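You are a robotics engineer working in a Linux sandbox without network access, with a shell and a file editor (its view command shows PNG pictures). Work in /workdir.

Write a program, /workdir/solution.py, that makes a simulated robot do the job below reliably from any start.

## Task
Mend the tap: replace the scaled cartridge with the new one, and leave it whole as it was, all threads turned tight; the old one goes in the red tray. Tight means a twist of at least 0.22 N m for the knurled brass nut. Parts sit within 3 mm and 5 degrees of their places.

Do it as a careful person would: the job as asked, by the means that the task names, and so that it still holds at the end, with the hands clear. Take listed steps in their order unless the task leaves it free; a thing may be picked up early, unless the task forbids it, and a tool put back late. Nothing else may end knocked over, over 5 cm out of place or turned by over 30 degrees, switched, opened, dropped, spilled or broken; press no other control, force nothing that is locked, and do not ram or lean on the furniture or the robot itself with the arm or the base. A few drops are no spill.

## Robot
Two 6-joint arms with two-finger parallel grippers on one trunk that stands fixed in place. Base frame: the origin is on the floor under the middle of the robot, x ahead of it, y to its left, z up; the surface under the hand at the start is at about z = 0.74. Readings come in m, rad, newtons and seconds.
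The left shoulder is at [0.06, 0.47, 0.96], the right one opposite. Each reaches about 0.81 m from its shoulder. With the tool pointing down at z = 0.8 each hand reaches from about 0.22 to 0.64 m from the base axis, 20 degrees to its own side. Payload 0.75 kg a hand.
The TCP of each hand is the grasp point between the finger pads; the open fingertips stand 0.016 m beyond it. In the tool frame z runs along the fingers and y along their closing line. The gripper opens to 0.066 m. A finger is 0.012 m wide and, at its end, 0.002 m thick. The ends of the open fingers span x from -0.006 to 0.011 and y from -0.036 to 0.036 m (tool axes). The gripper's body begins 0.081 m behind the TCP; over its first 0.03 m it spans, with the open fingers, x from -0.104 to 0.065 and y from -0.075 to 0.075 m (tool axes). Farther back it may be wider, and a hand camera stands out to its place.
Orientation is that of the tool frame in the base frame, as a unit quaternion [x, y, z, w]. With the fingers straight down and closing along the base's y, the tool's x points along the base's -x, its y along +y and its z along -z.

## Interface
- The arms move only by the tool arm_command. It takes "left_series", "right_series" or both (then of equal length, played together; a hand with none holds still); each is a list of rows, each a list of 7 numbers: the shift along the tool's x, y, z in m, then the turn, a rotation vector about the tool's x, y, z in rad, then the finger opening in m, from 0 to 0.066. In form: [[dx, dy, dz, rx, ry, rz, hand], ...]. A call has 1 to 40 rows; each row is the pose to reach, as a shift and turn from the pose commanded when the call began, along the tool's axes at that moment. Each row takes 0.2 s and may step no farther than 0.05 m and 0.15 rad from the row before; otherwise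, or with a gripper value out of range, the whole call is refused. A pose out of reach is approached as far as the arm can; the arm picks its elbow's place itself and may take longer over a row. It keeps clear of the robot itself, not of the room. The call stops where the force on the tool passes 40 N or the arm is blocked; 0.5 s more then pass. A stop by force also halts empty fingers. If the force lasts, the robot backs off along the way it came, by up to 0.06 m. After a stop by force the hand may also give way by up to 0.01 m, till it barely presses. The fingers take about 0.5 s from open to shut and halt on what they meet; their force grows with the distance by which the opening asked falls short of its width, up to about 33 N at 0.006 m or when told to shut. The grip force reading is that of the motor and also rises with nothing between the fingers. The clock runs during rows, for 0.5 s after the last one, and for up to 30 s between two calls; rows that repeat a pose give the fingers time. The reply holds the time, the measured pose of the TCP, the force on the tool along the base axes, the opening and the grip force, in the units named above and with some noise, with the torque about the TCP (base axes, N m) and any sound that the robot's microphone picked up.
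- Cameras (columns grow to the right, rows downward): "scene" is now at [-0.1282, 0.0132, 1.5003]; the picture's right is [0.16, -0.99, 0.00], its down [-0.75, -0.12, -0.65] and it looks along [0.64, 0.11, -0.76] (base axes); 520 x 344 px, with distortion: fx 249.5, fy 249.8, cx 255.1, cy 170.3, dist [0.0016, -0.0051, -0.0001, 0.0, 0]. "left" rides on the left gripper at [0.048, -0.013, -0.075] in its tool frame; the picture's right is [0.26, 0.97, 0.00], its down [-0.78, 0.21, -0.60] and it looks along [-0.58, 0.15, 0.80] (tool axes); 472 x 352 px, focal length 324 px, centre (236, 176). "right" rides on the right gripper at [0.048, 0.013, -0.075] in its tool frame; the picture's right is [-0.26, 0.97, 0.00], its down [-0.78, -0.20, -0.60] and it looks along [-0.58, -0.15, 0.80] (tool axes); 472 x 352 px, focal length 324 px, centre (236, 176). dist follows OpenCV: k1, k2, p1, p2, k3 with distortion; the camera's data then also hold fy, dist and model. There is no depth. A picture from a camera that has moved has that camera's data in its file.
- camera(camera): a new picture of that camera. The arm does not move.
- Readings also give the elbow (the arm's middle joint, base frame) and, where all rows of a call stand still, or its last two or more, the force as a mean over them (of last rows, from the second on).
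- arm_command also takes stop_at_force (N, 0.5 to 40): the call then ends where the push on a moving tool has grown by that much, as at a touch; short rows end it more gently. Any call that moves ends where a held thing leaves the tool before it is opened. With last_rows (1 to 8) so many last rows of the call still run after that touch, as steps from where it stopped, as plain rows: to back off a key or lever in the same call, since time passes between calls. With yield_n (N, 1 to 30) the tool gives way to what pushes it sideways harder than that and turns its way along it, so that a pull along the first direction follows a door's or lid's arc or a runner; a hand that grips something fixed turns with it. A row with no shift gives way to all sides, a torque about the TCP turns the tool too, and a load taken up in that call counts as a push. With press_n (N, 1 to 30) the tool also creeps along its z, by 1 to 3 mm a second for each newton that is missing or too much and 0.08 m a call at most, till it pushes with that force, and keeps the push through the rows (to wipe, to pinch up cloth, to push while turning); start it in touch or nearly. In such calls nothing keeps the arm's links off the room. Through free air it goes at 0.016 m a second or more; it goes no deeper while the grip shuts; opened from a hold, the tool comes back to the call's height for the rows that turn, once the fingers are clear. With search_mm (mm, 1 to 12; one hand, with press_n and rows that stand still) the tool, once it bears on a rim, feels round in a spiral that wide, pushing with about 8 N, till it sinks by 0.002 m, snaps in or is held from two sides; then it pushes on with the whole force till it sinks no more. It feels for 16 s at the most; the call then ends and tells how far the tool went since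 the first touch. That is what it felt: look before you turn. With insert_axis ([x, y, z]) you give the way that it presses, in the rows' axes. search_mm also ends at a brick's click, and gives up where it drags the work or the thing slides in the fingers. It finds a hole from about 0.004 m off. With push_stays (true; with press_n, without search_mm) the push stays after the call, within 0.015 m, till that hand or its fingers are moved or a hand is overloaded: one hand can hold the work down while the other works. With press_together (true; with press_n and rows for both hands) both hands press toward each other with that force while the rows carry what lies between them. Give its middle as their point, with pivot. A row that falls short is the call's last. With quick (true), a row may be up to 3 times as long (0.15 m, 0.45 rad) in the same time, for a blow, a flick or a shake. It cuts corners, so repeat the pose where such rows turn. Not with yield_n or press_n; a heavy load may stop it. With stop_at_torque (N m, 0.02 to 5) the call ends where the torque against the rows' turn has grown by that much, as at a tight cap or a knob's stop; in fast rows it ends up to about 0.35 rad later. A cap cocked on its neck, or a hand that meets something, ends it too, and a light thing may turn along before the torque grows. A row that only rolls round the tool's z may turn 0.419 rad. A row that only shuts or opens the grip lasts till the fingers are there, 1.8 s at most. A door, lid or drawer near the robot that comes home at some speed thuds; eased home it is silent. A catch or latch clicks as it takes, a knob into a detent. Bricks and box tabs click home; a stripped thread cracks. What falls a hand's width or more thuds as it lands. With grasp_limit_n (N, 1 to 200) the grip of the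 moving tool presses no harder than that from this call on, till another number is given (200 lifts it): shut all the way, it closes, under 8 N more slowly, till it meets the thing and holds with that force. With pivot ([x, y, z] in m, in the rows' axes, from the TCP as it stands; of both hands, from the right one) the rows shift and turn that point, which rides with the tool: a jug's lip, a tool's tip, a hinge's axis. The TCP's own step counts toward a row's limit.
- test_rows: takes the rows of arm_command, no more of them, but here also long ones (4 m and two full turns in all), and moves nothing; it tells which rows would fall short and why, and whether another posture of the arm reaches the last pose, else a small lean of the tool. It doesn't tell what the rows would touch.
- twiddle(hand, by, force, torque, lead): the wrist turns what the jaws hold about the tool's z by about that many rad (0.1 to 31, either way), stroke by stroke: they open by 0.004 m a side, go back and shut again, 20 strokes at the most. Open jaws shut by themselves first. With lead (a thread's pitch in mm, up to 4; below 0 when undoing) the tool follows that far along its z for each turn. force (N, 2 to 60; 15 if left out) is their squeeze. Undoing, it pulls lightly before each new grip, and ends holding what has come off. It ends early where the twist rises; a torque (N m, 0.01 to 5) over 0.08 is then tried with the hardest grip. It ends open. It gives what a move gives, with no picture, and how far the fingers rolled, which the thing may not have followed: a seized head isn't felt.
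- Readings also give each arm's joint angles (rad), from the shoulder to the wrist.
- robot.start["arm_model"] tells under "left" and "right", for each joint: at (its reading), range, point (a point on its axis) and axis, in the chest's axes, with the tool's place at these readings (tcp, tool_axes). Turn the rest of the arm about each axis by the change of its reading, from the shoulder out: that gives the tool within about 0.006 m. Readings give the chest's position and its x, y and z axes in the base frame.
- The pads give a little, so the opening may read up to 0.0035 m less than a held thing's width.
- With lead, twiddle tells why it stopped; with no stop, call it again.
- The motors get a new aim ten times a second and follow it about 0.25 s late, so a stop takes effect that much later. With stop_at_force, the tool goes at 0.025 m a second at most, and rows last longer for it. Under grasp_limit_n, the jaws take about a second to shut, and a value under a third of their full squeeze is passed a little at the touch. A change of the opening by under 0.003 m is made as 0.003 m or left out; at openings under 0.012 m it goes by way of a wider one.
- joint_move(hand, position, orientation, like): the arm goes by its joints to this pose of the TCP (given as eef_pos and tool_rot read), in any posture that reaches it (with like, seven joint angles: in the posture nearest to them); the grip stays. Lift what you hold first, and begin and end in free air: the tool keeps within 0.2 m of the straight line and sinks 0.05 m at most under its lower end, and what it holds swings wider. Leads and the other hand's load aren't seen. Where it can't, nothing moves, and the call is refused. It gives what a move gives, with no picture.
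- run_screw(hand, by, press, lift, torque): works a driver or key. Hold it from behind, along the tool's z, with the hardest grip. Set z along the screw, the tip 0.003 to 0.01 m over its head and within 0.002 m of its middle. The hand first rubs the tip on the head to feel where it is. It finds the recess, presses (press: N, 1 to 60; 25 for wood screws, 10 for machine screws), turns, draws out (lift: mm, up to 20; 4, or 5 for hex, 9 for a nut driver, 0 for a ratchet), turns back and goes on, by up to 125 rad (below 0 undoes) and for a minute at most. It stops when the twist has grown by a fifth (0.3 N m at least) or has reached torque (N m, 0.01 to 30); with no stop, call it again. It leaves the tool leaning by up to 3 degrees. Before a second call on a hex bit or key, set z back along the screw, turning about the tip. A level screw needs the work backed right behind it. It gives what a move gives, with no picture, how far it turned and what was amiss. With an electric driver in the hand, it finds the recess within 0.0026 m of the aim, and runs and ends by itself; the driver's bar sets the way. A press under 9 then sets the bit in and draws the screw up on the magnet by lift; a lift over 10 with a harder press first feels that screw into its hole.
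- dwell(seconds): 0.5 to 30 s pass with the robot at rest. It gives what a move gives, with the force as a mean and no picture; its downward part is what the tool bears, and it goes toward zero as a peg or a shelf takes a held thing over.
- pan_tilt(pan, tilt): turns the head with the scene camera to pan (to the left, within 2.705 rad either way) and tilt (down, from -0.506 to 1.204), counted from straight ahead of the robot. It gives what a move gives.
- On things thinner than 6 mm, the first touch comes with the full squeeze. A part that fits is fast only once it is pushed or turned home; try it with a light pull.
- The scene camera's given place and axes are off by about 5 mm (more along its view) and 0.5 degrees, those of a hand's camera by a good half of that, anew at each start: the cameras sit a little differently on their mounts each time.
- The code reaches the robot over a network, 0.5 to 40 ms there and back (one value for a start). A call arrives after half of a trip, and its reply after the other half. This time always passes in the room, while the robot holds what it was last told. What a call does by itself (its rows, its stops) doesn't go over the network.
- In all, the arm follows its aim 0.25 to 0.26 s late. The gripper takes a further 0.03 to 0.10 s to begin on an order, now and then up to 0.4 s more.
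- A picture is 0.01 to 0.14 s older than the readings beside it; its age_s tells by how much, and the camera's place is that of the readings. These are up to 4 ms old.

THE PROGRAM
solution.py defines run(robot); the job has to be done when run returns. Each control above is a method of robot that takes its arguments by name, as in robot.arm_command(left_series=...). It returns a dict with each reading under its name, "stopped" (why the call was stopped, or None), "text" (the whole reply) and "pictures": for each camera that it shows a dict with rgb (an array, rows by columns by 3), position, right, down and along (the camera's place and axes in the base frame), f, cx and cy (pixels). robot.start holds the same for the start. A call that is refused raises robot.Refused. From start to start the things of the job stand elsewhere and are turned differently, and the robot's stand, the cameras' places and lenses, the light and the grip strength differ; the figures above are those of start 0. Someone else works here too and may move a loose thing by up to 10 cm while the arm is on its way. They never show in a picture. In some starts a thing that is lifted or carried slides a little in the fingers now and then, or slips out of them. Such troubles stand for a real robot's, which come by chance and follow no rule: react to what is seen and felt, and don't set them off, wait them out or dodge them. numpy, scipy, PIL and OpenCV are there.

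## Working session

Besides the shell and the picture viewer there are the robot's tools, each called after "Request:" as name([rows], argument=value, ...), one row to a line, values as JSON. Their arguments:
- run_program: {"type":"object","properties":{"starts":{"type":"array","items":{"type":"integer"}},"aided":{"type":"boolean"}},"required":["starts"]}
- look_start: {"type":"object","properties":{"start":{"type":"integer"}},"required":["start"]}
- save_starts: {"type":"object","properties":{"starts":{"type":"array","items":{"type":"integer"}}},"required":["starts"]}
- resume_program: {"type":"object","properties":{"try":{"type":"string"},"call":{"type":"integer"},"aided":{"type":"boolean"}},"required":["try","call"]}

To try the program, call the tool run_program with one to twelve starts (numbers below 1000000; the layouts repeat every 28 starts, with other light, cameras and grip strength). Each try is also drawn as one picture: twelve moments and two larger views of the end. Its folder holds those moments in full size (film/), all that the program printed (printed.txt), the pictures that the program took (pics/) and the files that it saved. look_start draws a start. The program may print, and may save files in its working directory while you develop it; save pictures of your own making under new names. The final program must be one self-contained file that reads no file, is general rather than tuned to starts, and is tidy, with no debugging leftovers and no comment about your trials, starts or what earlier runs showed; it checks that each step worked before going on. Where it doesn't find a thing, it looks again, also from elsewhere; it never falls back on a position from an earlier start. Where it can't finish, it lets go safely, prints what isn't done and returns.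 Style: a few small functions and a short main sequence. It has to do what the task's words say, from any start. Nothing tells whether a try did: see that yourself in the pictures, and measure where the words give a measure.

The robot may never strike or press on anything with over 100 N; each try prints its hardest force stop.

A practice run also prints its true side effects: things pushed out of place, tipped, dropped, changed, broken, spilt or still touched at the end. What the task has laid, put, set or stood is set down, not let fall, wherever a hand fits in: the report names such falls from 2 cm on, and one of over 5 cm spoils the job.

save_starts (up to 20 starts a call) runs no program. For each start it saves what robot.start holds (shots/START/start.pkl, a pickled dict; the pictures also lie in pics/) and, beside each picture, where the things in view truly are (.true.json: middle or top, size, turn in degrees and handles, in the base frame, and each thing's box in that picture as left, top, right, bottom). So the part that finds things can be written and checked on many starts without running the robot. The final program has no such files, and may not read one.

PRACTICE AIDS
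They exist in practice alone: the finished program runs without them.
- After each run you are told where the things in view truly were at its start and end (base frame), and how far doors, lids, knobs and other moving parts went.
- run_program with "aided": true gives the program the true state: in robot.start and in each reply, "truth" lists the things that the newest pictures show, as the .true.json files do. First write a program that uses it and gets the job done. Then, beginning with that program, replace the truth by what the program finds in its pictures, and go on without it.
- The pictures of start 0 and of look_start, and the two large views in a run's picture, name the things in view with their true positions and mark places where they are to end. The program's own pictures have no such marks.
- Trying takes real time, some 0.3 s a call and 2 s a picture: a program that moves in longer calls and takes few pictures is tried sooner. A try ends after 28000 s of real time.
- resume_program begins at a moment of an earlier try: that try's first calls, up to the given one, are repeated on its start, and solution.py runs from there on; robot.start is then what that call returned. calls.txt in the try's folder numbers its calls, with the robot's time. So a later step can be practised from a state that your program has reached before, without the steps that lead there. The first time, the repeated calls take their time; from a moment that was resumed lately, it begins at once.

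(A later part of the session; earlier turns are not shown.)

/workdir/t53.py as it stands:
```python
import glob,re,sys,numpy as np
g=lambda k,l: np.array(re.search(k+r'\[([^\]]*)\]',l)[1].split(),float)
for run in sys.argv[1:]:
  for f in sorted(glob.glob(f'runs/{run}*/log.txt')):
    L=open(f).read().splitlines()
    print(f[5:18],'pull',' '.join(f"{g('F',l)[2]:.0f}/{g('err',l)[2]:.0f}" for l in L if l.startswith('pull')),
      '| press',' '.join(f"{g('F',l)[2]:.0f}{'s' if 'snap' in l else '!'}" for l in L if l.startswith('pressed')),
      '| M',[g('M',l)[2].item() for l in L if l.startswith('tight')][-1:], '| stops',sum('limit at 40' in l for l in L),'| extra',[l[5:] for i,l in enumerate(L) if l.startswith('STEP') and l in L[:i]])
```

Request:
run_program(starts=[3028,3029,3030,3031,3032,3033,3034,3035,3036,3037,3038,3039], aided=true)

```text
start 3028: the program ran to its end; ended at 869 s after 603 calls; force stops 4, the hardest at 40 N; side effects: none; picture: runs/045_start3028/film.png
truly, at the start (base frame, m): new cartridge middle [0.367, -0.047, 0.774], turned 16.0 degrees; chrome shroud middle [0.512, 0.08, 0.831], turned -90.0 degrees; tap lever middle [0.478, 0.08, 0.866], turned -90.0 degrees; red tray top [0.463, 0.261, 0.744], turned -66.0 degrees; red tray middle [0.463, 0.261, 0.752], turned -66.0 degrees; valve head middle [0.517, 0.52, 0.767], turned -90.0 degrees; valve head middle [0.437, 0.56, 0.767], turned -90.0 degrees; leaflet middle [0.727, 0.194, 0.873], turned -93.0 degrees; thermometer middle [0.607, 0.53, 0.76], turned -90.0 degrees; valve head middle [0.517, 0.6, 0.767], turned -90.0 degrees
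truly, at the end (base frame, m): chrome shroud middle [0.512, 0.08, 0.831], turned -87.0 degrees; tap lever middle [0.478, 0.081, 0.866], turned -92.0 degrees; scaled cartridge middle [0.453, 0.256, 0.778], turned -117.0 degrees; red tray top [0.463, 0.261, 0.744], turned -66.0 degrees; valve head middle [0.437, 0.56, 0.767], turned -90.0 degrees; valve head middle [0.517, 0.52, 0.767], turned -90.0 degrees; red tray middle [0.463, 0.261, 0.752], turned -66.0 degrees; valve head middle [0.517, 0.6, 0.767], turned -90.0 degrees
LOST t354.3 p[-148.1 -120.6  113.9] tilt[ 2.8 -8.3] yaw-72.0 F[ 3.2 -4.4  3.9] M[ 0.32  0.1  -0.02] w27.0 ff0.1
ALL DONE
SUM 14 steps 0 wiggles

start 3029: the program ran to its end; ended at 671 s after 456 calls; force stops 0; side effects: none; picture: runs/045_start3029/film.png
truly, at the start (base frame, m): new cartridge middle [0.389, -0.038, 0.774], turned -38.0 degrees; chrome shroud middle [0.412, 0.13, 0.831], turned -90.0 degrees; tap lever middle [0.378, 0.13, 0.866], turned -90.0 degrees; red tray top [0.331, 0.256, 0.744], turned -120.0 degrees; red tray middle [0.331, 0.256, 0.752], turned -120.0 degrees; leaflet middle [0.651, 0.215, 0.873], turned -94.0 degrees
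truly, at the end (base frame, m): chrome shroud middle [0.412, 0.13, 0.831], turned -92.0 degrees; tap lever middle [0.378, 0.131, 0.866], turned -92.0 degrees; scaled cartridge middle [0.327, 0.254, 0.778], turned -128.0 degrees; red tray top [0.331, 0.256, 0.744], turned -120.0 degrees; valve head middle [0.337, 0.61, 0.767], turned -90.0 degrees; valve head middle [0.417, 0.57, 0.767], turned -90.0 degrees; red tray middle [0.331, 0.256, 0.752], turned -120.0 degrees; valve head middle [0.417, 0.65, 0.767], turned -90.0 degrees; thermometer middle [0.507, 0.58, 0.76], turned -90.0 degrees; air vent middle [0.507, 0.65, 0.783], turned -90.0 degrees; drilled block middle [0.507, 0.615, 0.751], turned -90.0 degrees
ALL DONE
SUM 10 steps 0 wiggles

start 3030: the program ran to its end; ended at 761 s after 523 calls; force stops 0; side effects: none; picture: runs/045_start3030/film.png
truly, at the start (base frame, m): new cartridge middle [0.429, -0.136, 0.774], turned -18.0 degrees; chrome shroud middle [0.362, -0.02, 0.831], turned -90.0 degrees; tap lever middle [0.328, -0.02, 0.866], turned -90.0 degrees; red tray top [0.356, 0.161, 0.744], turned -104.0 degrees; red tray middle [0.356, 0.161, 0.752], turned -104.0 degrees; leaflet middle [0.592, 0.046, 0.873], turned -90.0 degrees; valve head middle [0.367, 0.42, 0.767], turned -90.0 degrees; thermometer middle [0.457, 0.43, 0.76], turned -90.0 degrees; valve head middle [0.287, 0.46, 0.767], turned -90.0 degrees; valve head middle [0.367, 0.5, 0.767], turned -90.0 degrees; drilled block middle [0.457, 0.465, 0.751], turned -90.0 degrees; air vent middle [0.457, 0.5, 0.783], turned -90.0 degrees
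truly, at the end (base frame, m): chrome shroud middle [0.362, -0.02, 0.831], turned -90.0 degrees; tap lever middle [0.328, -0.021, 0.866], turned -89.0 degrees; scaled cartridge middle [0.353, 0.156, 0.778], turned -46.0 degrees; red tray top [0.356, 0.161, 0.744], turned -104.0 degrees; valve head middle [0.287, 0.46, 0.767], turned -90.0 degrees; valve head middle [0.367, 0.42, 0.767], turned -90.0 degrees; valve head middle [0.367, 0.5, 0.767], turned -90.0 degrees; air vent middle [0.457, 0.5, 0.783], turned -90.0 degrees; thermometer middle [0.457, 0.43, 0.76], turned -90.0 degrees; drilled block middle [0.457, 0.465, 0.751], turned -90.0 degrees; red tray middle [0.356, 0.161, 0.752], turned -104.0 degrees
LOST t679.9 p[ -21.  -154.9   65. ] tilt[0.2 0.1] yaw80.9 F[1.5 1.4 3.8] M[-0.13  0.21 -0.02] w65.9 ff0.2
ALL DONE
SUM 12 steps 2 wiggles

start 3031: the program ran to its end; ended at 746 s after 512 calls; force stops 0; side effects: none; picture: runs/045_start3031/film.png
truly, at the start (base frame, m): new cartridge middle [0.284, -0.097, 0.774], turned 42.0 degrees; chrome shroud middle [0.412, -0.07, 0.831], turned -90.0 degrees; tap lever middle [0.378, -0.07, 0.866], turned -90.0 degrees; red tray top [0.335, 0.156, 0.744], turned -81.0 degrees; red tray middle [0.335, 0.156, 0.752], turned -81.0 degrees; leaflet middle [0.63, -0.138, 0.873], turned -84.0 degrees
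truly, at the end (base frame, m): chrome shroud middle [0.412, -0.07, 0.831], turned -89.0 degrees; tap lever middle [0.378, -0.07, 0.866], turned -91.0 degrees; scaled cartridge middle [0.329, 0.157, 0.778], turned -105.0 degrees; red tray top [0.335, 0.156, 0.744], turned -81.0 degrees; valve head middle [0.337, 0.41, 0.767], turned -90.0 degrees; valve head middle [0.417, 0.45, 0.767], turned -90.0 degrees; valve head middle [0.417, 0.37, 0.767], turned -90.0 degrees; air vent middle [0.507, 0.45, 0.783], turned -90.0 degrees; thermometer middle [0.507, 0.38, 0.76], turned -90.0 degrees; drilled block middle [0.507, 0.415, 0.751], turned -90.0 degrees; red tray middle [0.335, 0.156, 0.752], turned -81.0 degrees
LOST t665.6 p[ -46.5 -141.6   65. ] tilt[0.1 0.1] yaw5.6 F[3.  2.4 4.8] M[-0.24  0.23  0.04] w65.9 ff0.0
ALL DONE
SUM 12 steps 2 wiggles

start 3032: the program ran to its end; ended at 797 s after 528 calls; force stops 0; side effects: none; picture: runs/045_start3032/film.png
truly, at the start (base frame, m): new cartridge middle [0.335, -0.129, 0.774], turned 60.0 degrees; chrome shroud middle [0.462, 0.08, 0.831], turned -90.0 degrees; tap lever middle [0.428, 0.08, 0.866], turned -90.0 degrees; red tray top [0.395, 0.3, 0.744], turned -115.0 degrees; red tray middle [0.395, 0.3, 0.752], turned -115.0 degrees; leaflet middle [0.657, 0.027, 0.873], turned -95.0 degrees
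truly, at the end (base frame, m): chrome shroud middle [0.462, 0.08, 0.831], turned -90.0 degrees; tap lever middle [0.428, 0.08, 0.866], turned -91.0 degrees; scaled cartridge middle [0.386, 0.296, 0.778], turned -118.0 degrees; red tray top [0.395, 0.3, 0.744], turned -115.0 degrees; valve head middle [0.387, 0.56, 0.767], turned -90.0 degrees; valve head middle [0.467, 0.52, 0.767], turned -90.0 degrees; red tray middle [0.395, 0.3, 0.752], turned -115.0 degrees; valve head middle [0.467, 0.6, 0.767], turned -90.0 degrees; thermometer middle [0.557, 0.53, 0.76], turned -90.0 degrees; air vent middle [0.557, 0.6, 0.783], turned -90.0 degrees
truly, parts that move: element tester range dial turns from 0 (shut) to 150 (open) degrees: 0 at the start, 0 to 0 on the way, 0 at the end
ALL DONE
SUM 11 steps 0 wiggles

start 3033: the program ran to its end; ended at 864 s after 602 calls; force stops 1, the hardest at 40 N; side effects: none; picture: runs/045_start3033/film.png
truly, at the start (base frame, m): new cartridge middle [0.411, -0.146, 0.774], turned 159.0 degrees; chrome shroud middle [0.462, 0.03, 0.831], turned -90.0 degrees; tap lever middle [0.428, 0.03, 0.866], turned -90.0 degrees; red tray top [0.349, 0.233, 0.744], turned -95.0 degrees; red tray middle [0.349, 0.233, 0.752], turned -95.0 degrees; leaflet middle [0.681, 0.11, 0.873], turned -98.0 degrees; valve head middle [0.467, 0.47, 0.767], turned -90.0 degrees
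truly, at the end (base frame, m): chrome shroud middle [0.462, 0.03, 0.831], turned -90.0 degrees; tap lever middle [0.428, 0.03, 0.866], turned -90.0 degrees; scaled cartridge middle [0.339, 0.223, 0.778], turned -132.0 degrees; red tray top [0.349, 0.233, 0.744], turned -95.0 degrees; valve head middle [0.387, 0.51, 0.767], turned -90.0 degrees; valve head middle [0.467, 0.47, 0.767], turned -90.0 degrees; valve head middle [0.467, 0.55, 0.767], turned -90.0 degrees; red tray middle [0.349, 0.233, 0.752], turned -95.0 degrees; air vent middle [0.557, 0.55, 0.783], turned -90.0 degrees; thermometer middle [0.557, 0.48, 0.76], turned -90.0 degrees; drilled block middle [0.557, 0.515, 0.751], turned -90.0 degrees
LOST t462.7 p[-61.9 340.1  72.3] tilt[ 7.9 -4.1] yaw-28.7 F[ 1.3 -0.2  4.2] M[ 0.11  0.22 -0.05] w65.1 ff0.0
ALL DONE
SUM 13 steps 0 wiggles

start 3034: the program ran to its end; ended at 781 s after 526 calls; force stops 0; side effects: none; picture: runs/045_start3034/film.png
truly, at the start (base frame, m): new cartridge middle [0.365, -0.301, 0.774], turned 124.0 degrees; chrome shroud middle [0.462, -0.07, 0.831], turned -90.0 degrees; tap lever middle [0.428, -0.07, 0.866], turned -90.0 degrees; red tray top [0.392, 0.142, 0.744], turned -114.0 degrees; red tray middle [0.392, 0.142, 0.752], turned -114.0 degrees; valve head middle [0.467, 0.37, 0.767], turned -90.0 degrees; valve head middle [0.387, 0.41, 0.767], turned -90.0 degrees; leaflet middle [0.666, -0.077, 0.873], turned -93.0 degrees; thermometer middle [0.557, 0.38, 0.76], turned -90.0 degrees; valve head middle [0.467, 0.45, 0.767], turned -90.0 degrees
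truly, at the end (base frame, m): chrome shroud middle [0.462, -0.07, 0.831], turned -89.0 degrees; tap lever middle [0.428, -0.07, 0.866], turned -91.0 degrees; scaled cartridge middle [0.393, 0.143, 0.778], turned -135.0 degrees; red tray top [0.392, 0.142, 0.744], turned -114.0 degrees; valve head middle [0.387, 0.41, 0.767], turned -90.0 degrees; valve head middle [0.467, 0.45, 0.767], turned -90.0 degrees; valve head middle [0.467, 0.37, 0.767], turned -90.0 degrees; air vent middle [0.557, 0.45, 0.783], turned -90.0 degrees; thermometer middle [0.557, 0.38, 0.76], turned -90.0 degrees; drilled block middle [0.557, 0.415, 0.751], turned -90.0 degrees
ALL DONE
SUM 11 steps 2 wiggles

start 3035: the program ran to its end; ended at 783 s after 519 calls; force stops 0; side effects: none; picture: runs/045_start3035/film.png
truly, at the start (base frame, m): new cartridge middle [0.299, -0.161, 0.774], turned -164.0 degrees; chrome shroud middle [0.412, -0.07, 0.831], turned -90.0 degrees; tap lever middle [0.378, -0.07, 0.866], turned -90.0 degrees; red tray top [0.374, 0.145, 0.744], turned -104.0 degrees; red tray middle [0.374, 0.145, 0.752], turned -104.0 degrees; leaflet middle [0.623, -0.03, 0.873], turned -85.0 degrees; valve head middle [0.417, 0.37, 0.767], turned -90.0 degrees; valve head middle [0.337, 0.41, 0.767], turned -90.0 degrees; thermometer middle [0.507, 0.38, 0.76], turned -90.0 degrees
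truly, at the end (base frame, m): chrome shroud middle [0.412, -0.07, 0.831], turned -90.0 degrees; tap lever middle [0.378, -0.07, 0.866], turned -90.0 degrees; scaled cartridge middle [0.364, 0.145, 0.778], turned 153.0 degrees; red tray top [0.374, 0.145, 0.744], turned -104.0 degrees; valve head middle [0.337, 0.41, 0.767], turned -90.0 degrees; valve head middle [0.417, 0.45, 0.767], turned -90.0 degrees; valve head middle [0.417, 0.37, 0.767], turned -90.0 degrees; air vent middle [0.507, 0.45, 0.783], turned -90.0 degrees; thermometer middle [0.507, 0.38, 0.76], turned -90.0 degrees; drilled block middle [0.507, 0.415, 0.751], turned -90.0 degrees; red tray middle [0.374, 0.145, 0.752], turned -104.0 degrees
LOST t453.1 p[-118.9   77.3   73.5] tilt[0.1 0.1] yaw-23.2 F[1.5 2.4 4.1] M[-0.21  0.13 -0.02] w65.0 ff0.1
ALL DONE
SUM 12 steps 0 wiggles

start 3036: the program ran to its end; ended at 544 s after 302 calls; force stops 0; side effects: none; picture: runs/045_start3036/film.png
truly, at the start (base frame, m): new cartridge middle [0.534, -0.191, 0.774], turned 7.0 degrees; chrome shroud middle [0.462, -0.22, 0.831], turned -90.0 degrees; tap lever middle [0.428, -0.22, 0.866], turned -90.0 degrees; red tray top [0.349, -0.022, 0.744], turned -104.0 degrees; red tray middle [0.349, -0.022, 0.752], turned -104.0 degrees; valve head middle [0.387, 0.26, 0.767], turned -90.0 degrees; valve head middle [0.467, 0.22, 0.767], turned -90.0 degrees; leaflet middle [0.694, -0.27, 0.873], turned -86.0 degrees; valve head middle [0.467, 0.3, 0.767], turned -90.0 degrees; thermometer middle [0.557, 0.23, 0.76], turned -90.0 degrees
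truly, at the end (base frame, m): new cartridge middle [0.534, -0.191, 0.774], turned 7.0 degrees; knurled brass nut middle [0.341, -0.159, 0.756], turned 142.0 degrees; chrome shroud middle [0.51, -0.364, 0.761], turned 163.0 degrees; tap lever middle [0.368, -0.353, 0.752], turned -108.0 degrees; scaled cartridge middle [0.35, -0.016, 0.778], turned -34.0 degrees; red tray top [0.349, -0.022, 0.744], turned -104.0 degrees; valve head middle [0.387, 0.26, 0.767], turned -90.0 degrees; valve head middle [0.467, 0.3, 0.767], turned -90.0 degrees; valve head middle [0.467, 0.22, 0.767], turned -90.0 degrees; air vent middle [0.557, 0.3, 0.783], turned -90.0 degrees
truly, parts that move: element tester range dial turns from 0 (shut) to 150 (open) degrees: 0 at the start, 0 to 0 on the way, 0 at the end
FAILED the new cartridge is not to be found
SUM 5 steps 0 wiggles

start 3037: the program ran to its end; ended at 785 s after 558 calls; force stops 0; side effects: none; picture: runs/045_start3037/film.png
truly, at the start (base frame, m): new cartridge middle [0.277, -0.219, 0.774], turned 107.0 degrees; chrome shroud middle [0.412, -0.07, 0.831], turned -90.0 degrees; tap lever middle [0.378, -0.07, 0.866], turned -90.0 degrees; red tray top [0.391, 0.169, 0.744], turned -108.0 degrees; red tray middle [0.391, 0.169, 0.752], turned -108.0 degrees; leaflet middle [0.612, -0.001, 0.873], turned -85.0 degrees; valve head middle [0.417, 0.37, 0.767], turned -90.0 degrees; valve head middle [0.337, 0.41, 0.767], turned -90.0 degrees; thermometer middle [0.507, 0.38, 0.76], turned -90.0 degrees; valve head middle [0.417, 0.45, 0.767], turned -90.0 degrees; drilled block middle [0.507, 0.415, 0.751], turned -90.0 degrees; air vent middle [0.507, 0.45, 0.783], turned -90.0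 degrees
truly, at the end (base frame, m): chrome shroud middle [0.412, -0.07, 0.831], turned -90.0 degrees; tap lever middle [0.378, -0.07, 0.866], turned -91.0 degrees; scaled cartridge middle [0.391, 0.174, 0.778], turned -42.0 degrees; red tray top [0.391, 0.169, 0.744], turned -108.0 degrees; valve head middle [0.337, 0.41, 0.767], turned -90.0 degrees; valve head middle [0.417, 0.45, 0.767], turned -90.0 degrees; valve head middle [0.417, 0.37, 0.767], turned -90.0 degrees; air vent middle [0.507, 0.45, 0.783], turned -90.0 degrees; thermometer middle [0.507, 0.38, 0.76], turned -90.0 degrees; drilled block middle [0.507, 0.415, 0.751], turned -90.0 degrees; red tray middle [0.391, 0.169, 0.752], turned -108.0 degrees
ALL DONE
SUM 12 steps 0 wiggles

start 3038: the program ran to its end; ended at 832 s after 559 calls; force stops 3, the hardest at 40 N; side effects: none; picture: runs/045_start3038/film.png
truly, at the start (base frame, m): new cartridge middle [0.44, -0.247, 0.774], turned 22.0 degrees; chrome shroud middle [0.462, -0.07, 0.831], turned -90.0 degrees; tap lever middle [0.428, -0.07, 0.866], turned -90.0 degrees; red tray top [0.466, 0.123, 0.744], turned -96.0 degrees; red tray middle [0.466, 0.123, 0.752], turned -96.0 degrees; leaflet middle [0.664, -0.129, 0.873], turned -88.0 degrees; valve head middle [0.467, 0.37, 0.767], turned -90.0 degrees; valve head middle [0.387, 0.41, 0.767], turned -90.0 degrees; thermometer middle [0.557, 0.38, 0.76], turned -90.0 degrees; valve head middle [0.467, 0.45, 0.767], turned -90.0 degrees
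truly, at the end (base frame, m): chrome shroud middle [0.462, -0.07, 0.831], turned -90.0 degrees; tap lever middle [0.428, -0.069, 0.866], turned -92.0 degrees; scaled cartridge middle [0.464, 0.121, 0.778], turned -38.0 degrees; red tray top [0.466, 0.123, 0.744], turned -96.0 degrees; valve head middle [0.387, 0.41, 0.767], turned -90.0 degrees; valve head middle [0.467, 0.45, 0.767], turned -90.0 degrees; valve head middle [0.467, 0.37, 0.767], turned -90.0 degrees; air vent middle [0.557, 0.45, 0.783], turned -90.0 degrees; thermometer middle [0.557, 0.38, 0.76], turned -90.0 degrees; drilled block middle [0.557, 0.415, 0.751], turned -90.0 degrees
LOST t432.2 p[ -23.8 -174.9  113.5] tilt[ 0.2 -0. ] yaw104.5 F[2.9 1.8 4.7] M[-0.16  0.18  0.01] w27.0 ff0.2
ALL DONE
SUM 12 steps 0 wiggles

start 3039: the program ran to its end; ended at 1089 s after 647 calls; force stops 0; side effects: none; picture: runs/045_start3039/film.png
truly, at the start (base frame, m): new cartridge middle [0.322, -0.138, 0.774], turned 124.0 degrees; chrome shroud middle [0.412, 0.03, 0.831], turned -90.0 degrees; tap lever middle [0.378, 0.03, 0.866], turned -90.0 degrees; red tray top [0.429, 0.245, 0.744], turned -115.0 degrees; red tray middle [0.429, 0.245, 0.752], turned -115.0 degrees; valve head middle [0.417, 0.47, 0.767], turned -90.0 degrees; leaflet middle [0.654, -0.028, 0.873], turned -95.0 degrees; thermometer middle [0.507, 0.48, 0.76], turned -90.0 degrees; valve head middle [0.337, 0.51, 0.767], turned -90.0 degrees; valve head middle [0.417, 0.55, 0.767], turned -90.0 degrees; drilled block middle [0.507, 0.515, 0.751], turned -90.0 degrees
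truly, at the end (base frame, m): chrome shroud middle [0.412, 0.03, 0.831], turned -90.0 degrees; tap lever middle [0.378, 0.03, 0.866], turned -91.0 degrees; scaled cartridge middle [0.422, 0.245, 0.778], turned -121.0 degrees; red tray top [0.429, 0.245, 0.744], turned -115.0 degrees; valve head middle [0.337, 0.51, 0.767], turned -90.0 degrees; valve head middle [0.417, 0.47, 0.767], turned -90.0 degrees; valve head middle [0.417, 0.55, 0.767], turned -90.0 degrees; air vent middle [0.507, 0.55, 0.783], turned -90.0 degrees; thermometer middle [0.507, 0.48, 0.76], turned -90.0 degrees; drilled block middle [0.507, 0.515, 0.751], turned -90.0 degrees; red tray middle [0.429, 0.245, 0.752], turned -115.0 degrees
truly, parts that move: element tester range dial turns from 0 (shut) to 150 (open) degrees: 0 at the start, 0 to 0 on the way, 0 at the end
LOST t401.0 p[ -93.  -165.3  163.2] tilt[ 15.  -19.7] yaw-52.3 F[-6.1 15.1 -2.7] M[-0.18 -0.13 -0.01] w0.0 ff25.6 heard: thud stopped in row 11 (left 
LOST t514.8 p[ -59.1 -187.   192.6] tilt[-1.3 -0.2] yaw12.1 F[-0.5 -0.2 -6.5] M[ 0.19 -0.19  0.03] w52.2 ff0.0
LOST t632.8 p[ -54.2 -182.7  193.9] tilt[-1.2 47.5] yaw94.1 F[-0.2  0.6 -7.4] M[-0.08 -0.18 -0.29] w55.4 ff0.1
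ALL DONE
SUM 14 steps 4 wiggles
```

```bash
cd /workdir && python3 t53.py 045 && sed -n '/STEP put_on new/,$p' runs/045_start3036/log.txt | grep -v '^CP' | cut -c1-200 | head -40; cat devlib.py | head -40; cat mont.py
```

```text
045_start3028 pull -16/0 -14/0 -12/1 -15/0 -3/5 | press 20s 17s | M [0.57] | stops 4 | extra ['put_on new cartridge', 'put_on new cartridge', 'snap_on lever', 'snap_on lever']
045_start3029 pull -13/1 -14/0 -15/0 -14/1 -5/11 | press 10s 23s | M [0.44] | stops 0 | extra []
045_start3030 pull -14/0 -15/0 -17/0 -17/0 -4/10 | press 17s 16s | M [0.5] | stops 0 | extra ['discard old cartridge', 'snap_on lever']
045_start3031 pull -13/0 -20/0 -18/0 -15/1 -5/10 | press 16s 19s | M [0.46] | stops 0 | extra ['discard old cartridge', 'snap_on lever']
045_start3032 pull -16/1 -13/0 -16/0 -14/0 -4/9 | press 19s 14s | M [0.49] | stops 0 | extra ['put_on new cartridge']
045_start3033 pull -14/1 -21/0 -13/0 -20/2 -5/10 | press 18s 21s | M [0.43] | stops 1 | extra ['put_on new cartridge', 'put_on nut', 'snap_on lever']
045_start3034 pull -14/0 -16/0 -15/0 -16/0 -4/10 | press 14s 24s | M [0.46] | stops 0 | extra ['discard old cartridge']
045_start3035 pull -17/2 -18/0 -13/0 -18/0 -7/9 | press 16s 24s | M [0.47] | stops 0 | extra ['discard old cartridge', 'put_on nut']
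045_start3036 pull -18/0 -15/0 -16/0 -18/0 -6/10 | press  | M [] | stops 0 | extra []
045_start3037 pull -17/0 -16/0 -14/0 -18/0 -8/9 | press 25s 21s | M [0.45] | stops 0 | extra ['discard old cartridge', 'snap_on lever']
045_start3038 pull -16/0 -17/0 -16/0 -14/0 -3/13 | press 17s 27s | M [0.47] | stops 3 | extra ['discard old cartridge', 'put_on new cartridge']
045_start3039 pull -18/2 -13/1 -14/2 -12/0 -8/8 | press 20s 18s | M [0.48] | stops 0 | extra ['put_on new cartridge', 'put_on new cartridge', 'put_on new cartridge', 'put_on new cartridge']
STEP put_on new cartridge
   SEEN scan 0 new cartridge 0.33 p[-14.   -3.2  85.6] yaw86.3 tilt[26.3 22.6] moved[-80.2 -42.2  85.6] TRUTHERR[-85.8 -33.7  85.6] -11 truetilt 0 call 226
   SEEN scan 0 new cartridge 0.82 p[71.4 32.7  2.3] yaw0.2 tilt[-0.2  0.6] moved[ 5.1 -6.4  2.3] TRUTHERR[-0.4  2.2  2.3] -97 truetilt 0 call 228
   SEEN scan False new cartridge nothing 230
   SEEN scan 1 new cartridge 0.26 p[43.7 23.4 18. ] yaw-36.3 tilt[33.9 46.2] moved[-22.6 -15.6  18. ] TRUTHERR[-28.1  -7.1  18. ] -133 truetilt 0 call 232
agreed 0 None
   SEEN scan 0 new cartridge 0.20 p[44.7 49.8  4.7] yaw62.3 tilt[0.  0.3] moved[-21.5  10.7   4.7] TRUTHERR[-27.1  19.3   4.7] -35 truetilt 0 call 234
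   SEEN scan False new cartridge nothing 236
   SEEN scan 1 new cartridge 0.42 p[90.2 40.2 18.5] yaw103.8 tilt[-55.6 -13.7] moved[23.9  1.1 18.5] TRUTHERR[18.4  9.7 18.5] 7 truetilt 0 call 239
   SEEN scan False new cartridge nothing 241
   SEEN scan False new cartridge nothing 243
agreed 0 None
   SEEN scan False new cartridge nothing 245
   SEEN scan False new cartridge nothing 247
   SEEN scan False new cartridge nothing 249
   SEEN scan False new cartridge nothing 251
agreed 0 None
   SEEN scan False new cartridge nothing 253
   SEEN scan False new cartridge nothing 255
agreed 0 None
   SEEN scan False new cartridge nothing 257
   SEEN scan False new cartridge nothing 259
   SEEN scan False new cartridge nothing 262
   SEEN scan False new cartridge nothing 264
   SEEN scan 0 new cartridge 0.73 p[72.6 30.7 -1.9] yaw86.8 tilt[-0.3 -0. ] moved[ 6.4 -8.3 -1.9] TRUTHERR[ 0.8  0.2 -1.9] -10 truetilt 0 call 266
agreed 0 None
calib left 3 68.0 0.0733959535393765 [-0.01  0.14  0.35  3.73  1.25 -0.69] [ 0.0011 -0.0004 -0.0019] [ 0.4705 -0.2072  0.7424]
   SEEN scan False new cartridge nothing 276
   SEEN scan False new cartridge nothing 278
   SEEN scan False new cartridge nothing 281
   SEEN scan False new cartridge nothing 283
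   SEEN scan False new cartridge nothing 285
agreed 0 None
   SEEN scan False new cartridge nothing 288
   SEEN scan False new cartridge nothing 290
   SEEN scan False new cartridge nothing 293
   SEEN scan False new cartridge nothing 295
   SEEN scan False new cartridge nothing 297
agreed 0 None
FAILED the new cartridge is not to be found
import glob,pickle,sys,io
for f in sorted(glob.glob('/workdir/src/*.py')): exec(compile(open(f).read(),f,'exec'))
from mont import mont
np.set_printoptions(precision=4,suppress=True,linewidth=220)
class Fake:
    def __init__(s,start): s.start=start
def load(run): return pickle.load(open(f'/workdir/runs/{run}/log.pkl','rb'))
def loads(b):
    u=pickle.Unpickler(io.BytesIO(b)); u.persistent_load=lambda k: None if k=='robot' else globals()[k]; return u.load()
def notes(run): return [loads(r) for n,kw,r in load(run) if n=='note']
def cps(run): return {k:(n,loads(b)) for k,(n,b) in pickle.load(open(f'/workdir/runs/{run}/cps.pkl','rb')).items()}
def views(run,arms=None):
    """every hand picture of a run, with true pose, tool pose, width and the next truth"""
    L=[l for l in load(run) if l[0]!='note']
    if arms is None:
        arms=list(cps(run).values())[-1][1]
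        if not isinstance(arms,list): arms=arms.arms
    out=[]
    for k,(n,kw,r) in enumerate(L):
        if 'left_eef_pos' in r:
            for a in arms: a.read(r)
        if n=='camera' and kw['camera']!='scene':
            a=[a for a in arms if a.side==kw['camera']][0]
            class R: camera=lambda s,camera:r
            a.robot=R(); v=a.look(); v.tool=a.true_pose(v.q); v.width=a.width; v.side=a.side; v.k=k
            v.truth={t['name']:t for t in r.get('truth',[]) if 'centre' in t}; out.append(v)
    return out
def circle(r,z,n=72,c=(0,0)):
    t=np.linspace(0,2*np.pi,n); return np.c_[c[0]+r*np.cos(t),c[1]+r*np.sin(t),np.full(n,z)]
def crop(v,centre,half,scale,lines=(),dots=(),gamma=1.0):
    c=np.round(v.project(np.array(centre,float))).astype(int)
    M=np.array([[scale,0,scale*(half-c[0])],[0,scale,scale*(half-c[1])]],float)
    im=cv2.warpAffine(255*(v.rgb[...,::-1]/255)**gamma,M,(int(2*half*scale),)*2,flags=cv2.INTER_CUBIC).clip(0,255).astype(np.uint8).copy()
    cols=[(0,255,0),(255,0,255),(255,255,0),(0,0,255),(0,255,255),(255,128,0)]
    for i,l in enumerate(lines):
        for p in v.project(np.array(l,float)):
            cv2.circle(im,tuple(np.round((M@np.r_[p,1])*8).astype(int).tolist()),6,cols[i%6],-1,cv2.LINE_AA,3)
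    for i,l in enumerate(dots):
        for p in l: cv2.circle(im,tuple(np.round((M@np.r_[p,1])*8).astype(int).tolist()),8,cols[(i+3)%6],-1,cv2.LINE_AA,3)
    return im
import sys,cv2,numpy as np
def mont(files,out,cols=3,scale=1.0,labels=True):
    ims=[]
    for f in files:
        im=cv2.imread(f) if isinstance(f,str) else f
        im=cv2.resize(im,None,fx=scale,fy=scale,interpolation=cv2.INTER_CUBIC)
        if labels and isinstance(f,str): cv2.putText(im,f[-28:],(2,12),0,0.4,(0,255,255),1)
        ims.append(im)
    h=max(i.shape[0] for i in ims); w=max(i.shape[1] for i in ims)
    rows=(len(ims)+cols-1)//cols
    M=np.zeros((rows*h,cols*w,3),np.uint8)
    for k,i in enumerate(ims): M[k//cols*h:k//cols*h+i.shape[0],k%cols*w:k%cols*w+i.shape[1]]=i
    cv2.imwrite(out,M)
if __name__=='__main__':
    mont(sys.argv[4:],sys.argv[1],int(sys.argv[2]),float(sys.argv[3]))
```

```bash
cd /workdir && wc -l src/* && cat src/g_skills.py
```

```text
  120 src/a_geom.py
  244 src/b_arm.py
  106 src/c_view.py
  223 src/d_parts.py
  149 src/e_calib.py
  258 src/f_bench.py
  461 src/g_skills.py
 1561 total
# ---------------------------------------------------------------- finding, taking and placing a part

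STAND_OFF = 0.045                                          # the hand looks at a part from this far back
CLEAR = 0.48                                               # score of a part that is clearly seen
TRIM = np.repeat([0.012, 0.06], 3)                         # the most by which an aim is trimmed


def see(arm, part):
    """Correct the pose of a standing part by a picture from where the hand is. False if it is not there."""
    view = arm.look()
    fits = [fit_part(view, part, part.pose, spread) for spread in (STANDING, TILTED)]
    T, score = fits[int(fits[1][1] > fits[0][1] + 0.04)]
    arm.robot.seen('see', arm, part, view, part.pose, T, score)  # DEV
    if score > CLEAR:
        part.pose = T
    return score > CLEAR


def see_in_hand(arm):
    """Correct the pose of the part in the fingers by a picture; it may have slid or swung. False if it is not seen."""
    view, hand, part = arm.look(), arm.pose, arm.part
    frame = pose(hand[:3, 3] + 0.006 * hand[:3, 2], hand_rot(hand_yaw(hand)))
    fits = [fit_part(view, part, hand @ arm.hold, IN_HAND * share, frame) for share in (0.15, 1, 2.5)]
    if max(score for _, score in fits) < CLEAR:
        swings = np.outer(np.r_[-5:0, 1:6], [0, 0, 0, 0, 0.33, 0]) + [0, 0, 0.006, 0, 0, 0]
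        fits += [fit_part(view, part, T, IN_HAND * 1.8, frame) for T in nudged(hand @ arm.hold, frame, swings)]
    T, score = fits[np.argmax([score - 0.05 * min(k, 3) for k, (_, score) in enumerate(fits)])]
    arm.robot.seen(f'hand {[round(float(f[1]), 2) for f in fits]}', arm, part, view, hand @ arm.hold, T, score)  # DEV
    if score > 0.8 * CLEAR:
        arm.hold = inv(hand) @ T
    return score > 0.8 * CLEAR


def search(bench, part, target):
    """Look for a part near a place and on the tap, from several sides; one that is not plain must show from three."""
    arm = bench.take_arm(bench.arm_for(target))
    arm.set_grip(OPEN)
    views, guesses = [], []
    for side in (0, 2.0, -2.0, 1.0, -1.0):
        T = view_pose(arm, target + 0.02 * UP, bearing(target - arm.shoulder) + side, 0.28)
        if arm.reaches(T) and clearance(apply(T, hand_points(OPEN)), bench.posts(part)) > 0.015:
            arm.travel(T)
            views.append(arm.look())
            T, score, sure = scan(views[-1], part, bench.places(part, target))
            arm.robot.seen(f'scan {sure}', arm, part, views[-1], part.pose, T, score)  # DEV
            if score > CLEAR + 0.2 and sure and not tipped(T):
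                part.pose, part.known = T, True
                return
            if score > CLEAR and sure:
                guesses += [T] + [T @ pose(2 * part.middle, pitch(np.pi))] * bool(tipped(T))
    T, score = max((agreed(views, part, T) for T in guesses), key=lambda fit: fit[1], default=(None, 0))
    print('agreed', score, T)  # DEV
    if score > CLEAR + 0.04:
        part.pose, part.known = T, True


def locate(bench, part):
    """Make sure that the part's pose is known: look where it was last, and then farther afield."""
    if not part.known:
        bench.survey()
    around = [(0, 0, 0), (0, 0.17, 0), (0, -0.17, 0), (0.14, 0, 0), (-0.12, 0, 0), (0, 0.32, 0), (0, -0.32, 0)]
    for target in part.pose[:3, 3] * [1, 1, 0] + around:
        if not part.known and cells(bench.table, target):
            search(bench, part, target)
    if not part.known:
        raise Failed(f'the {part.name} is not to be found')


def slide(arm, T, heights):
    """Step the hand through heights above pose T, trimming the aim so that no load pushes it off that line.

    After each step it yields the height asked for and the height reached.
    """
    trim = np.zeros(6)
    for height in heights:
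        arm.follow([moved(shifted(T, height * UP), trim)])
        error = gap(arm.pose, T)
        trim = np.clip(trim + 0.5 * error * [1, 1, 0, 1, 1, 1], -TRIM, TRIM)
        st(arm, f'  slide {height * 1000:.0f} trim{(trim[:2] * 1000).round(1)}', T)  # DEV
        yield height, -error[2]


def shut_on(arm, part, T):
    """Bring the open fingers to pose T and shut them on the part."""
    steps = slide(arm, T, [0] * 4)
    while norm(gap(arm.pose, T)[:3] * [1, 1, 0.5]) > 0.0014 and next(steps, None):
        pass
    arm.hold_still()
    arm.set_grip(0)
    st(arm, 'shut')  # DEV
    if abs(arm.width - part.span(part.pose)) > 0.003:
        raise Lost
    arm.part, arm.hold, arm.held_width = part, inv(arm.pose) @ part.pose, arm.width
    arm.hold[1, 3] = 0


def take(arm, part, grasp):
    """Go down on the part, looking on the way, and shut the fingers on it."""
    def target():
        if not see(arm, part):
            raise Lost
        return part.gripped() @ grasp

    arm.set_grip(opening(part.span(part.pose)))
    arm.travel(arm.leant(backed(part.gripped() @ grasp, STAND_OFF)))
    T = target()
    arm.go(arm.leant(shifted(T, 0.022 * UP)), step=0.008)
    if any(reached > asked + 0.009 for asked, reached in slide(arm, T, (0.014, 0.006, 0))):
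        raise Lost
    T = target()
    shut_on(arm, part, T)
    return T


def clear_spout(arm):
    """Slide a part that stands close by the spout out from under it."""
    middle = apply(arm.pose @ arm.hold, arm.part.middle)
    away = (middle - [np.clip(middle[0], SPOUT[-1][0], 0), 0, 0]) * [1, 1, 0]
    lack = SPOUT[-1][2] + arm.part.radius + 0.014 - norm(away)
    if lack > 0 and middle[2] < 0.05:
        arm.go(shifted(arm.pose, away / norm(away) * lack + 0.002 * UP), step=0.004)


def lift(arm):
    """Draw the part straight up. As long as it binds, circle the hand under a slowly growing pull."""
    start, height, lead = arm.pose, 0, 0.009
    for _ in range(16):
        T = shifted(start, (height + lead) * UP)
        arm.circle(T, min(lead - 0.009, 0.008)) if lead > 0.01 else arm.follow([T])
        gain = arm.pose[2, 3] - start[2, 3] - height
        st(arm, f'  slide {(height + lead) * 1000:.0f} lift', start)  # DEV
        height, lead = height + gain, min(lead + 0.004 * (gain < 0.003), 0.029)
        if height > (0.026 if start[2, 3] > 0.08 else 0.012):
            arm.go(raised(shifted(start, height * UP), HOVER), step=0.008)
            return
    raise Lost


def lower(arm, T, force):
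    """Lower the hand to pose T till something snaps in or it bears with this force; how far above T it stays."""
    before, snapped = arm.pose[2, 3] - T[2, 3], arm.snapped
    heights = np.r_[np.arange(before - 0.008, 0.016, -0.008), np.arange(min(before - 0.003, 0.013), -0.055, -0.003)]
    for asked, reached in slide(arm, T, heights):
        bears = reached - asked > 0.0014 * force + 0.006 or arm.force[2] > force + 6 * (before - reached > 0.001)
        if bears or arm.snapped > snapped or arm.reply['stopped'] or reached < -0.025:
            break
        before = reached
    return reached


def leave(arm, part):
    """Open the fingers, draw back and look. False if the part is not where it was let go."""
    arm.let_go()
    arm.go(arm.leant(backed(arm.pose, STAND_OFF)), step=0.012)
    part.known = see(arm, part)
    arm.hover(arm.pose)
    return part.known


def set_down(arm, goal):
    """Put the held part on the table or in the tray. False if it is still held."""
    part = arm.part
    arm.hover(goal @ inv(arm.hold))
    hold, seen = arm.hold, see_in_hand(arm)
    T = goal @ inv(arm.hold)
    if norm(gap(hold, arm.hold)[3:]) > 0.25 or not arm.reaches(T):
        return False
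    arm.go(shifted(T, (0.022 if seen else 0.06) * UP), step=0.015)
    if lower(arm, T, 8) > 0.009 and seen:
        lift(arm)
        return False
    part.pose = shifted(goal, gap(T, arm.pose)[:3])
    leave(arm, part)
    return True


def put_aside(bench, *wishes):
    """Set the held part down on the mat; if no room shows, the arm may be hiding it."""
    for _ in range(4):
        bench.survey()
        spot = plan_spot(bench, bench.arm, wishes)
        if spot is None:
            bench.arm.travel(bench.arm.rest)
        elif set_down(bench.arm, spot):
            return
    raise Failed(f'the {bench.arm.part.name} cannot be set down')


def pick_up(bench, part, goal=None, keyed=True):
    """Lift the part with a grasp that also serves at the goal if there is one; returns the pose to put it in."""
    plan = plan_grasp(bench, part, part.gripped(), goal, keyed) or plan_grasp(bench, part, part.gripped())
    if plan is None:
        raise Failed(f'the {part.name} is out of reach')
    arm, grasp, end = plan
    bench.misses.append(part.gripped() @ grasp)
    take(bench.take_arm(arm), part, grasp)
    bench.misses.pop()
    clear_spout(arm)
    lift(arm)
    return end


def find(bench, part):
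    """Make sure that the part's pose is known; if it has fallen over, raise it by quarter turns."""
    locate(bench, part)
    if tipped(part.pose):
        pick_up(bench, part)
        put_aside(bench)
        part.known = False
        raise Lost


# ---------------------------------------------------------------- the steps of the job

STROKE = 2.6                                               # the wrist rolls this far to either side
TIGHT = 0.42                                               # twist to read at the nut, the wrist's friction included
FINGERTIP = np.array([0.005, 0, 0.015])                    # between the fingers' ends, in the tool's frame


def put_at_hand(bench, part):
    """Stand the held part where the main arm can take it to the tap, or at least reach it."""
    near = lambda spot, distance: bench.main.distance(spot[:3, 3]) < distance
    put_aside(bench, lambda spot: near(spot, 0.56) and plan_grasp(bench, part, spot, part.seat, part.keyed),
              lambda spot: near(spot, 0.64))


def take_off(bench, part):
    """Lift a part off the tap and stand it on the mat."""
    find(bench, part)
    if on_tap(part.pose):
        pick_up(bench, part)
        put_at_hand(bench, part)
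    return part.known and not on_tap(part.pose)


def in_tray(bench, part):
    bench.find_tray()
    return part.known and bench.in_tray(apply(part.pose, part.middle))


def discard(bench, part):
    """Stand the old cartridge in the red tray."""
    def target():
        inward = (bench.arm.shoulder - bench.tray) * [1, 1, 0]
        return bench.tray + inward / norm(inward) * np.clip(norm(inward) - 0.68, 0, 0.012)

    locate(bench, part)
    if in_tray(bench, part):
        return True
    find(bench, part)
    pick_up(bench, part, pose(target()), False)
    arm = bench.arm
    for _ in range(3):
        goal = facing(arm, part, target(), inv(arm.hold))
        if effort(arm, goal @ inv(arm.hold)) < np.inf:
            arm.hover(goal @ inv(arm.hold))
            bench.find_tray()
            if norm(target() - goal[:3, 3]) < 0.012 and set_down(arm, goal):
                return in_tray(bench, part)
    onward = lambda limit: lambda spot: plan_grasp(bench, part, spot, pose(target()), False, limit)
    put_aside(bench, onward(1.5), onward(np.inf))
    return False


def check_tray(bench, part):
    """With the hands clear, see that the old cartridge still stands in the tray."""
    bench.arm.travel(bench.arm.rest)
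    view = bench.picture()
    part.known &= part.colour(view.colours(view.project(apply(part.pose, part.top)))).mean() > 0.4
    print('check tray', part.colour(view.colours(view.project(apply(part.pose, part.top)))).mean())  # DEV
    return discard(bench, part)


def insert(arm, part, end):
    """Push the held part home on the tap. False if it does not go in."""
    arm.hover(end @ inv(arm.hold))
    if not see_in_hand(arm):
        return False
    T = end @ inv(arm.hold)
    if effort(arm, T) == np.inf or T[2, 2] > -0.96:
        return False
    arm.go(raised(T, HOVER + 0.012), raised(T, HOVER + 0.003), step=0.008)
    arm.snapped = False
    for radius in (0.003, 0.005):
        above = lower(arm, T, 10)
        if above < 0.0025:
            break
        arm.circle(shifted(T, (above - 0.004) * UP), radius)
        st(arm, 'wiggle', T)  # DEV
    if arm.snapped or lower(arm, T, part.push if above < 0.025 else 10) < 0.005:
        return True
    lift(arm)
    return False


def put_on(bench, part):
    """Put a part in its place on the tap; the nut is only laid on its thread."""
    find(bench, part)
    end = pick_up(bench, part, shifted(part.seat, part.travel * UP), part.keyed)
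    if end is None or not insert(bench.arm, part, end):
        put_at_hand(bench, part)
        return False
    part.pose = end
    return leave(bench.arm, part) and seated(part, part.travel)


def seated(part, height=0.0):
    straight = part.pose[2, 2] > np.cos(0.06) and (part.name != 'lever' or abs(bearing(part.pose[:3, 0])) < 0.055)
    return straight and norm(part.pose[:3, 3] - part.seat[:3, 3] - height * UP) < 0.003


def press_home(arm, part):
    """Press with both fingertips on the top of a part on the tap, and look at it again."""
    radius, _, height = apply(part.seat, part.top[0])
    R = hand_rot(bearing(-arm.shoulder))
    T = arm.leant(pose(height * UP - R @ FINGERTIP, R), height * UP)
    arm.set_grip(2 * radius - 0.002)
    arm.travel(shifted(T, 0.03 * UP))
    lower(arm, T, 34)
    st(arm, 'pressed', T)  # DEV
    arm.hold_still()
    arm.go(arm.leant(shifted(T, 0.025 * UP)), step=0.008)
    arm.set_grip(OPEN)
    part.known = see(arm, part)
    arm.hover(arm.pose)


def snap_on(bench, part):
    """Put on a part that is fast only once it has snapped in."""
    if not put_on(bench, part):
        return False
    if not bench.arm.snapped:
        press_home(bench.arm, part)
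    return bench.arm.snapped and part.known and seated(part)


def grip_nut(arm, nut, side):
    """Take the nut with the hand upright and the wrist at one end of its stroke."""
    nut.pose = pose(nut.pose[2, 3] * UP)
    T = nut.pose @ pose((nut.grip + 0.006) * UP, hand_rot(bearing(-arm.shoulder) + side * STROKE))
    return take(arm, nut, inv(nut.pose) @ arm.leant(T, apply(nut.pose, nut.grip * UP)))


def grip_again(arm, nut, T):
    arm.let_go()
    arm.roll(arm.joints_for(T)[5] - arm.aim[5], 0.3)
    shut_on(arm, nut, T)


def comes_up(arm):
    """Whether a light pull lifts what the fingers hold; it is put down again."""
    held = arm.pose
    light = all(arm.force[2] > -12 for _ in slide(arm, held, (0.003, 0.006, 0.009, 0.012)))
    st(arm, 'pull', held)  # DEV
    free = light and arm.pose[2, 3] - held[2, 3] > 0.0045
    arm.go(shifted(held, -0.002 * UP) if free else held, step=0.004)
    st(arm, 'back', held)  # DEV
    return free


def unscrew(bench, nut):
    """Turn the nut until a light pull lifts it, and take it off."""
    find(bench, nut)
    if not on_tap(nut.pose):
        return True
    arm = bench.take_arm(bench.main)
    T = grip_nut(arm, nut, -1)
    for _ in range(9):
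        if comes_up(arm):
            nut.pose = shifted(nut.seat, nut.travel * UP)
            return leave(arm, nut) and take_off(bench, nut)
        arm.roll(-0.3, 0.05)
        st(arm, 'break')  # DEV
        arm.roll(0.3 - 2 * STROKE, 0.2, stop_at_torque=0.6)
        st(arm, 'stroke')  # DEV
        grip_again(arm, nut, T)
    raise Failed('the nut does not come off')


def wring(arm):
    """Turn on in small steps till the nut is tight; the twist that it then bears."""
    for _ in range(20):
        arm.roll(0.012, 0.1)
        st(arm, 'tight')  # DEV
        if arm.torque[2] > TIGHT:
            break
    return arm.torque[2]


def tighten(bench, nut):
    """Screw the nut down, pressing lightly, and tighten it. If it has gone on askew, take it off and begin anew."""
    find(bench, nut)
    if not on_tap(nut.pose):
        persist(bench, put_on, nut)
    arm = bench.take_arm(bench.main)
    T = grip_nut(arm, nut, 1)
    for stroke in range(10):
        arm.hold_still(0.004)
        st(arm, 'press', T)  # DEV
        free = arm.roll(2 * STROKE, 0.1 if stroke < 2 else 0.06, stop_at_torque=0.22)
        st(arm, 'stroke', T)  # DEV
        tight = not free and wring(arm) > 0.8 * TIGHT
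        if tight:
            break
        grip_again(arm, nut, shifted(T, -0.001 * min(stroke + 1, 4) * UP))
    nut.pose = nut.seat
    if leave(arm, nut) and seated(nut):
        return tight
    persist(bench, unscrew, nut)
    return False


def persist(bench, step, part):
    """Do a step until it has checked out, looking for the part anew whenever it is lost."""
    for _ in range(8):
        print('STEP', step.__name__, part.name)  # DEV
        try:
            if step(bench, part):
                return
        except Lost:
            arm = bench.arm
            st(arm, 'LOST')  # DEV
            bench.robot.cp(f'lost{bench.robot.n}', bench)  # DEV
            if arm.part:
                part.pose = upright(arm.pose @ arm.hold)
            part.known = False
            arm.let_go()
            arm.hover(arm.pose)
    raise Failed('it went wrong each time')


def steps_of(bench):
    lever, shroud, nut, old, new = bench.parts
    return [(take_off, lever), (take_off, shroud), (unscrew, nut), (discard, old), (put_on, new),
            (put_on, nut), (tighten, nut), (snap_on, shroud), (snap_on, lever), (check_tray, old)]


def withdraw(bench):
    """Put back whatever is still held where it came from, and move the hand clear."""
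    arm = bench.arm
    with contextlib.suppress(Lost):
        if arm.part and arm.pose[2, 3] > HOVER - 0.01:
            T = arm.part.pose @ inv(arm.hold)
            arm.hover(T)
            lower(arm, T, 10)
    arm.let_go()
    arm.travel(arm.rest)


def run(robot):
    bench = Bench(robot)
    steps = steps_of(bench)
    try:
        bench.set_up()
        while steps:
            persist(bench, *steps[0])
            steps.pop(0)
        print('The tap is mended and the old cartridge is in the tray.')
    except (Failed, robot.Refused, ValueError) as trouble:
        print(f'Stopped: {trouble}. Not done:', ', '.join(f'{step.__name__}({part.name})' for step, part in steps))
        withdraw(bench)
```

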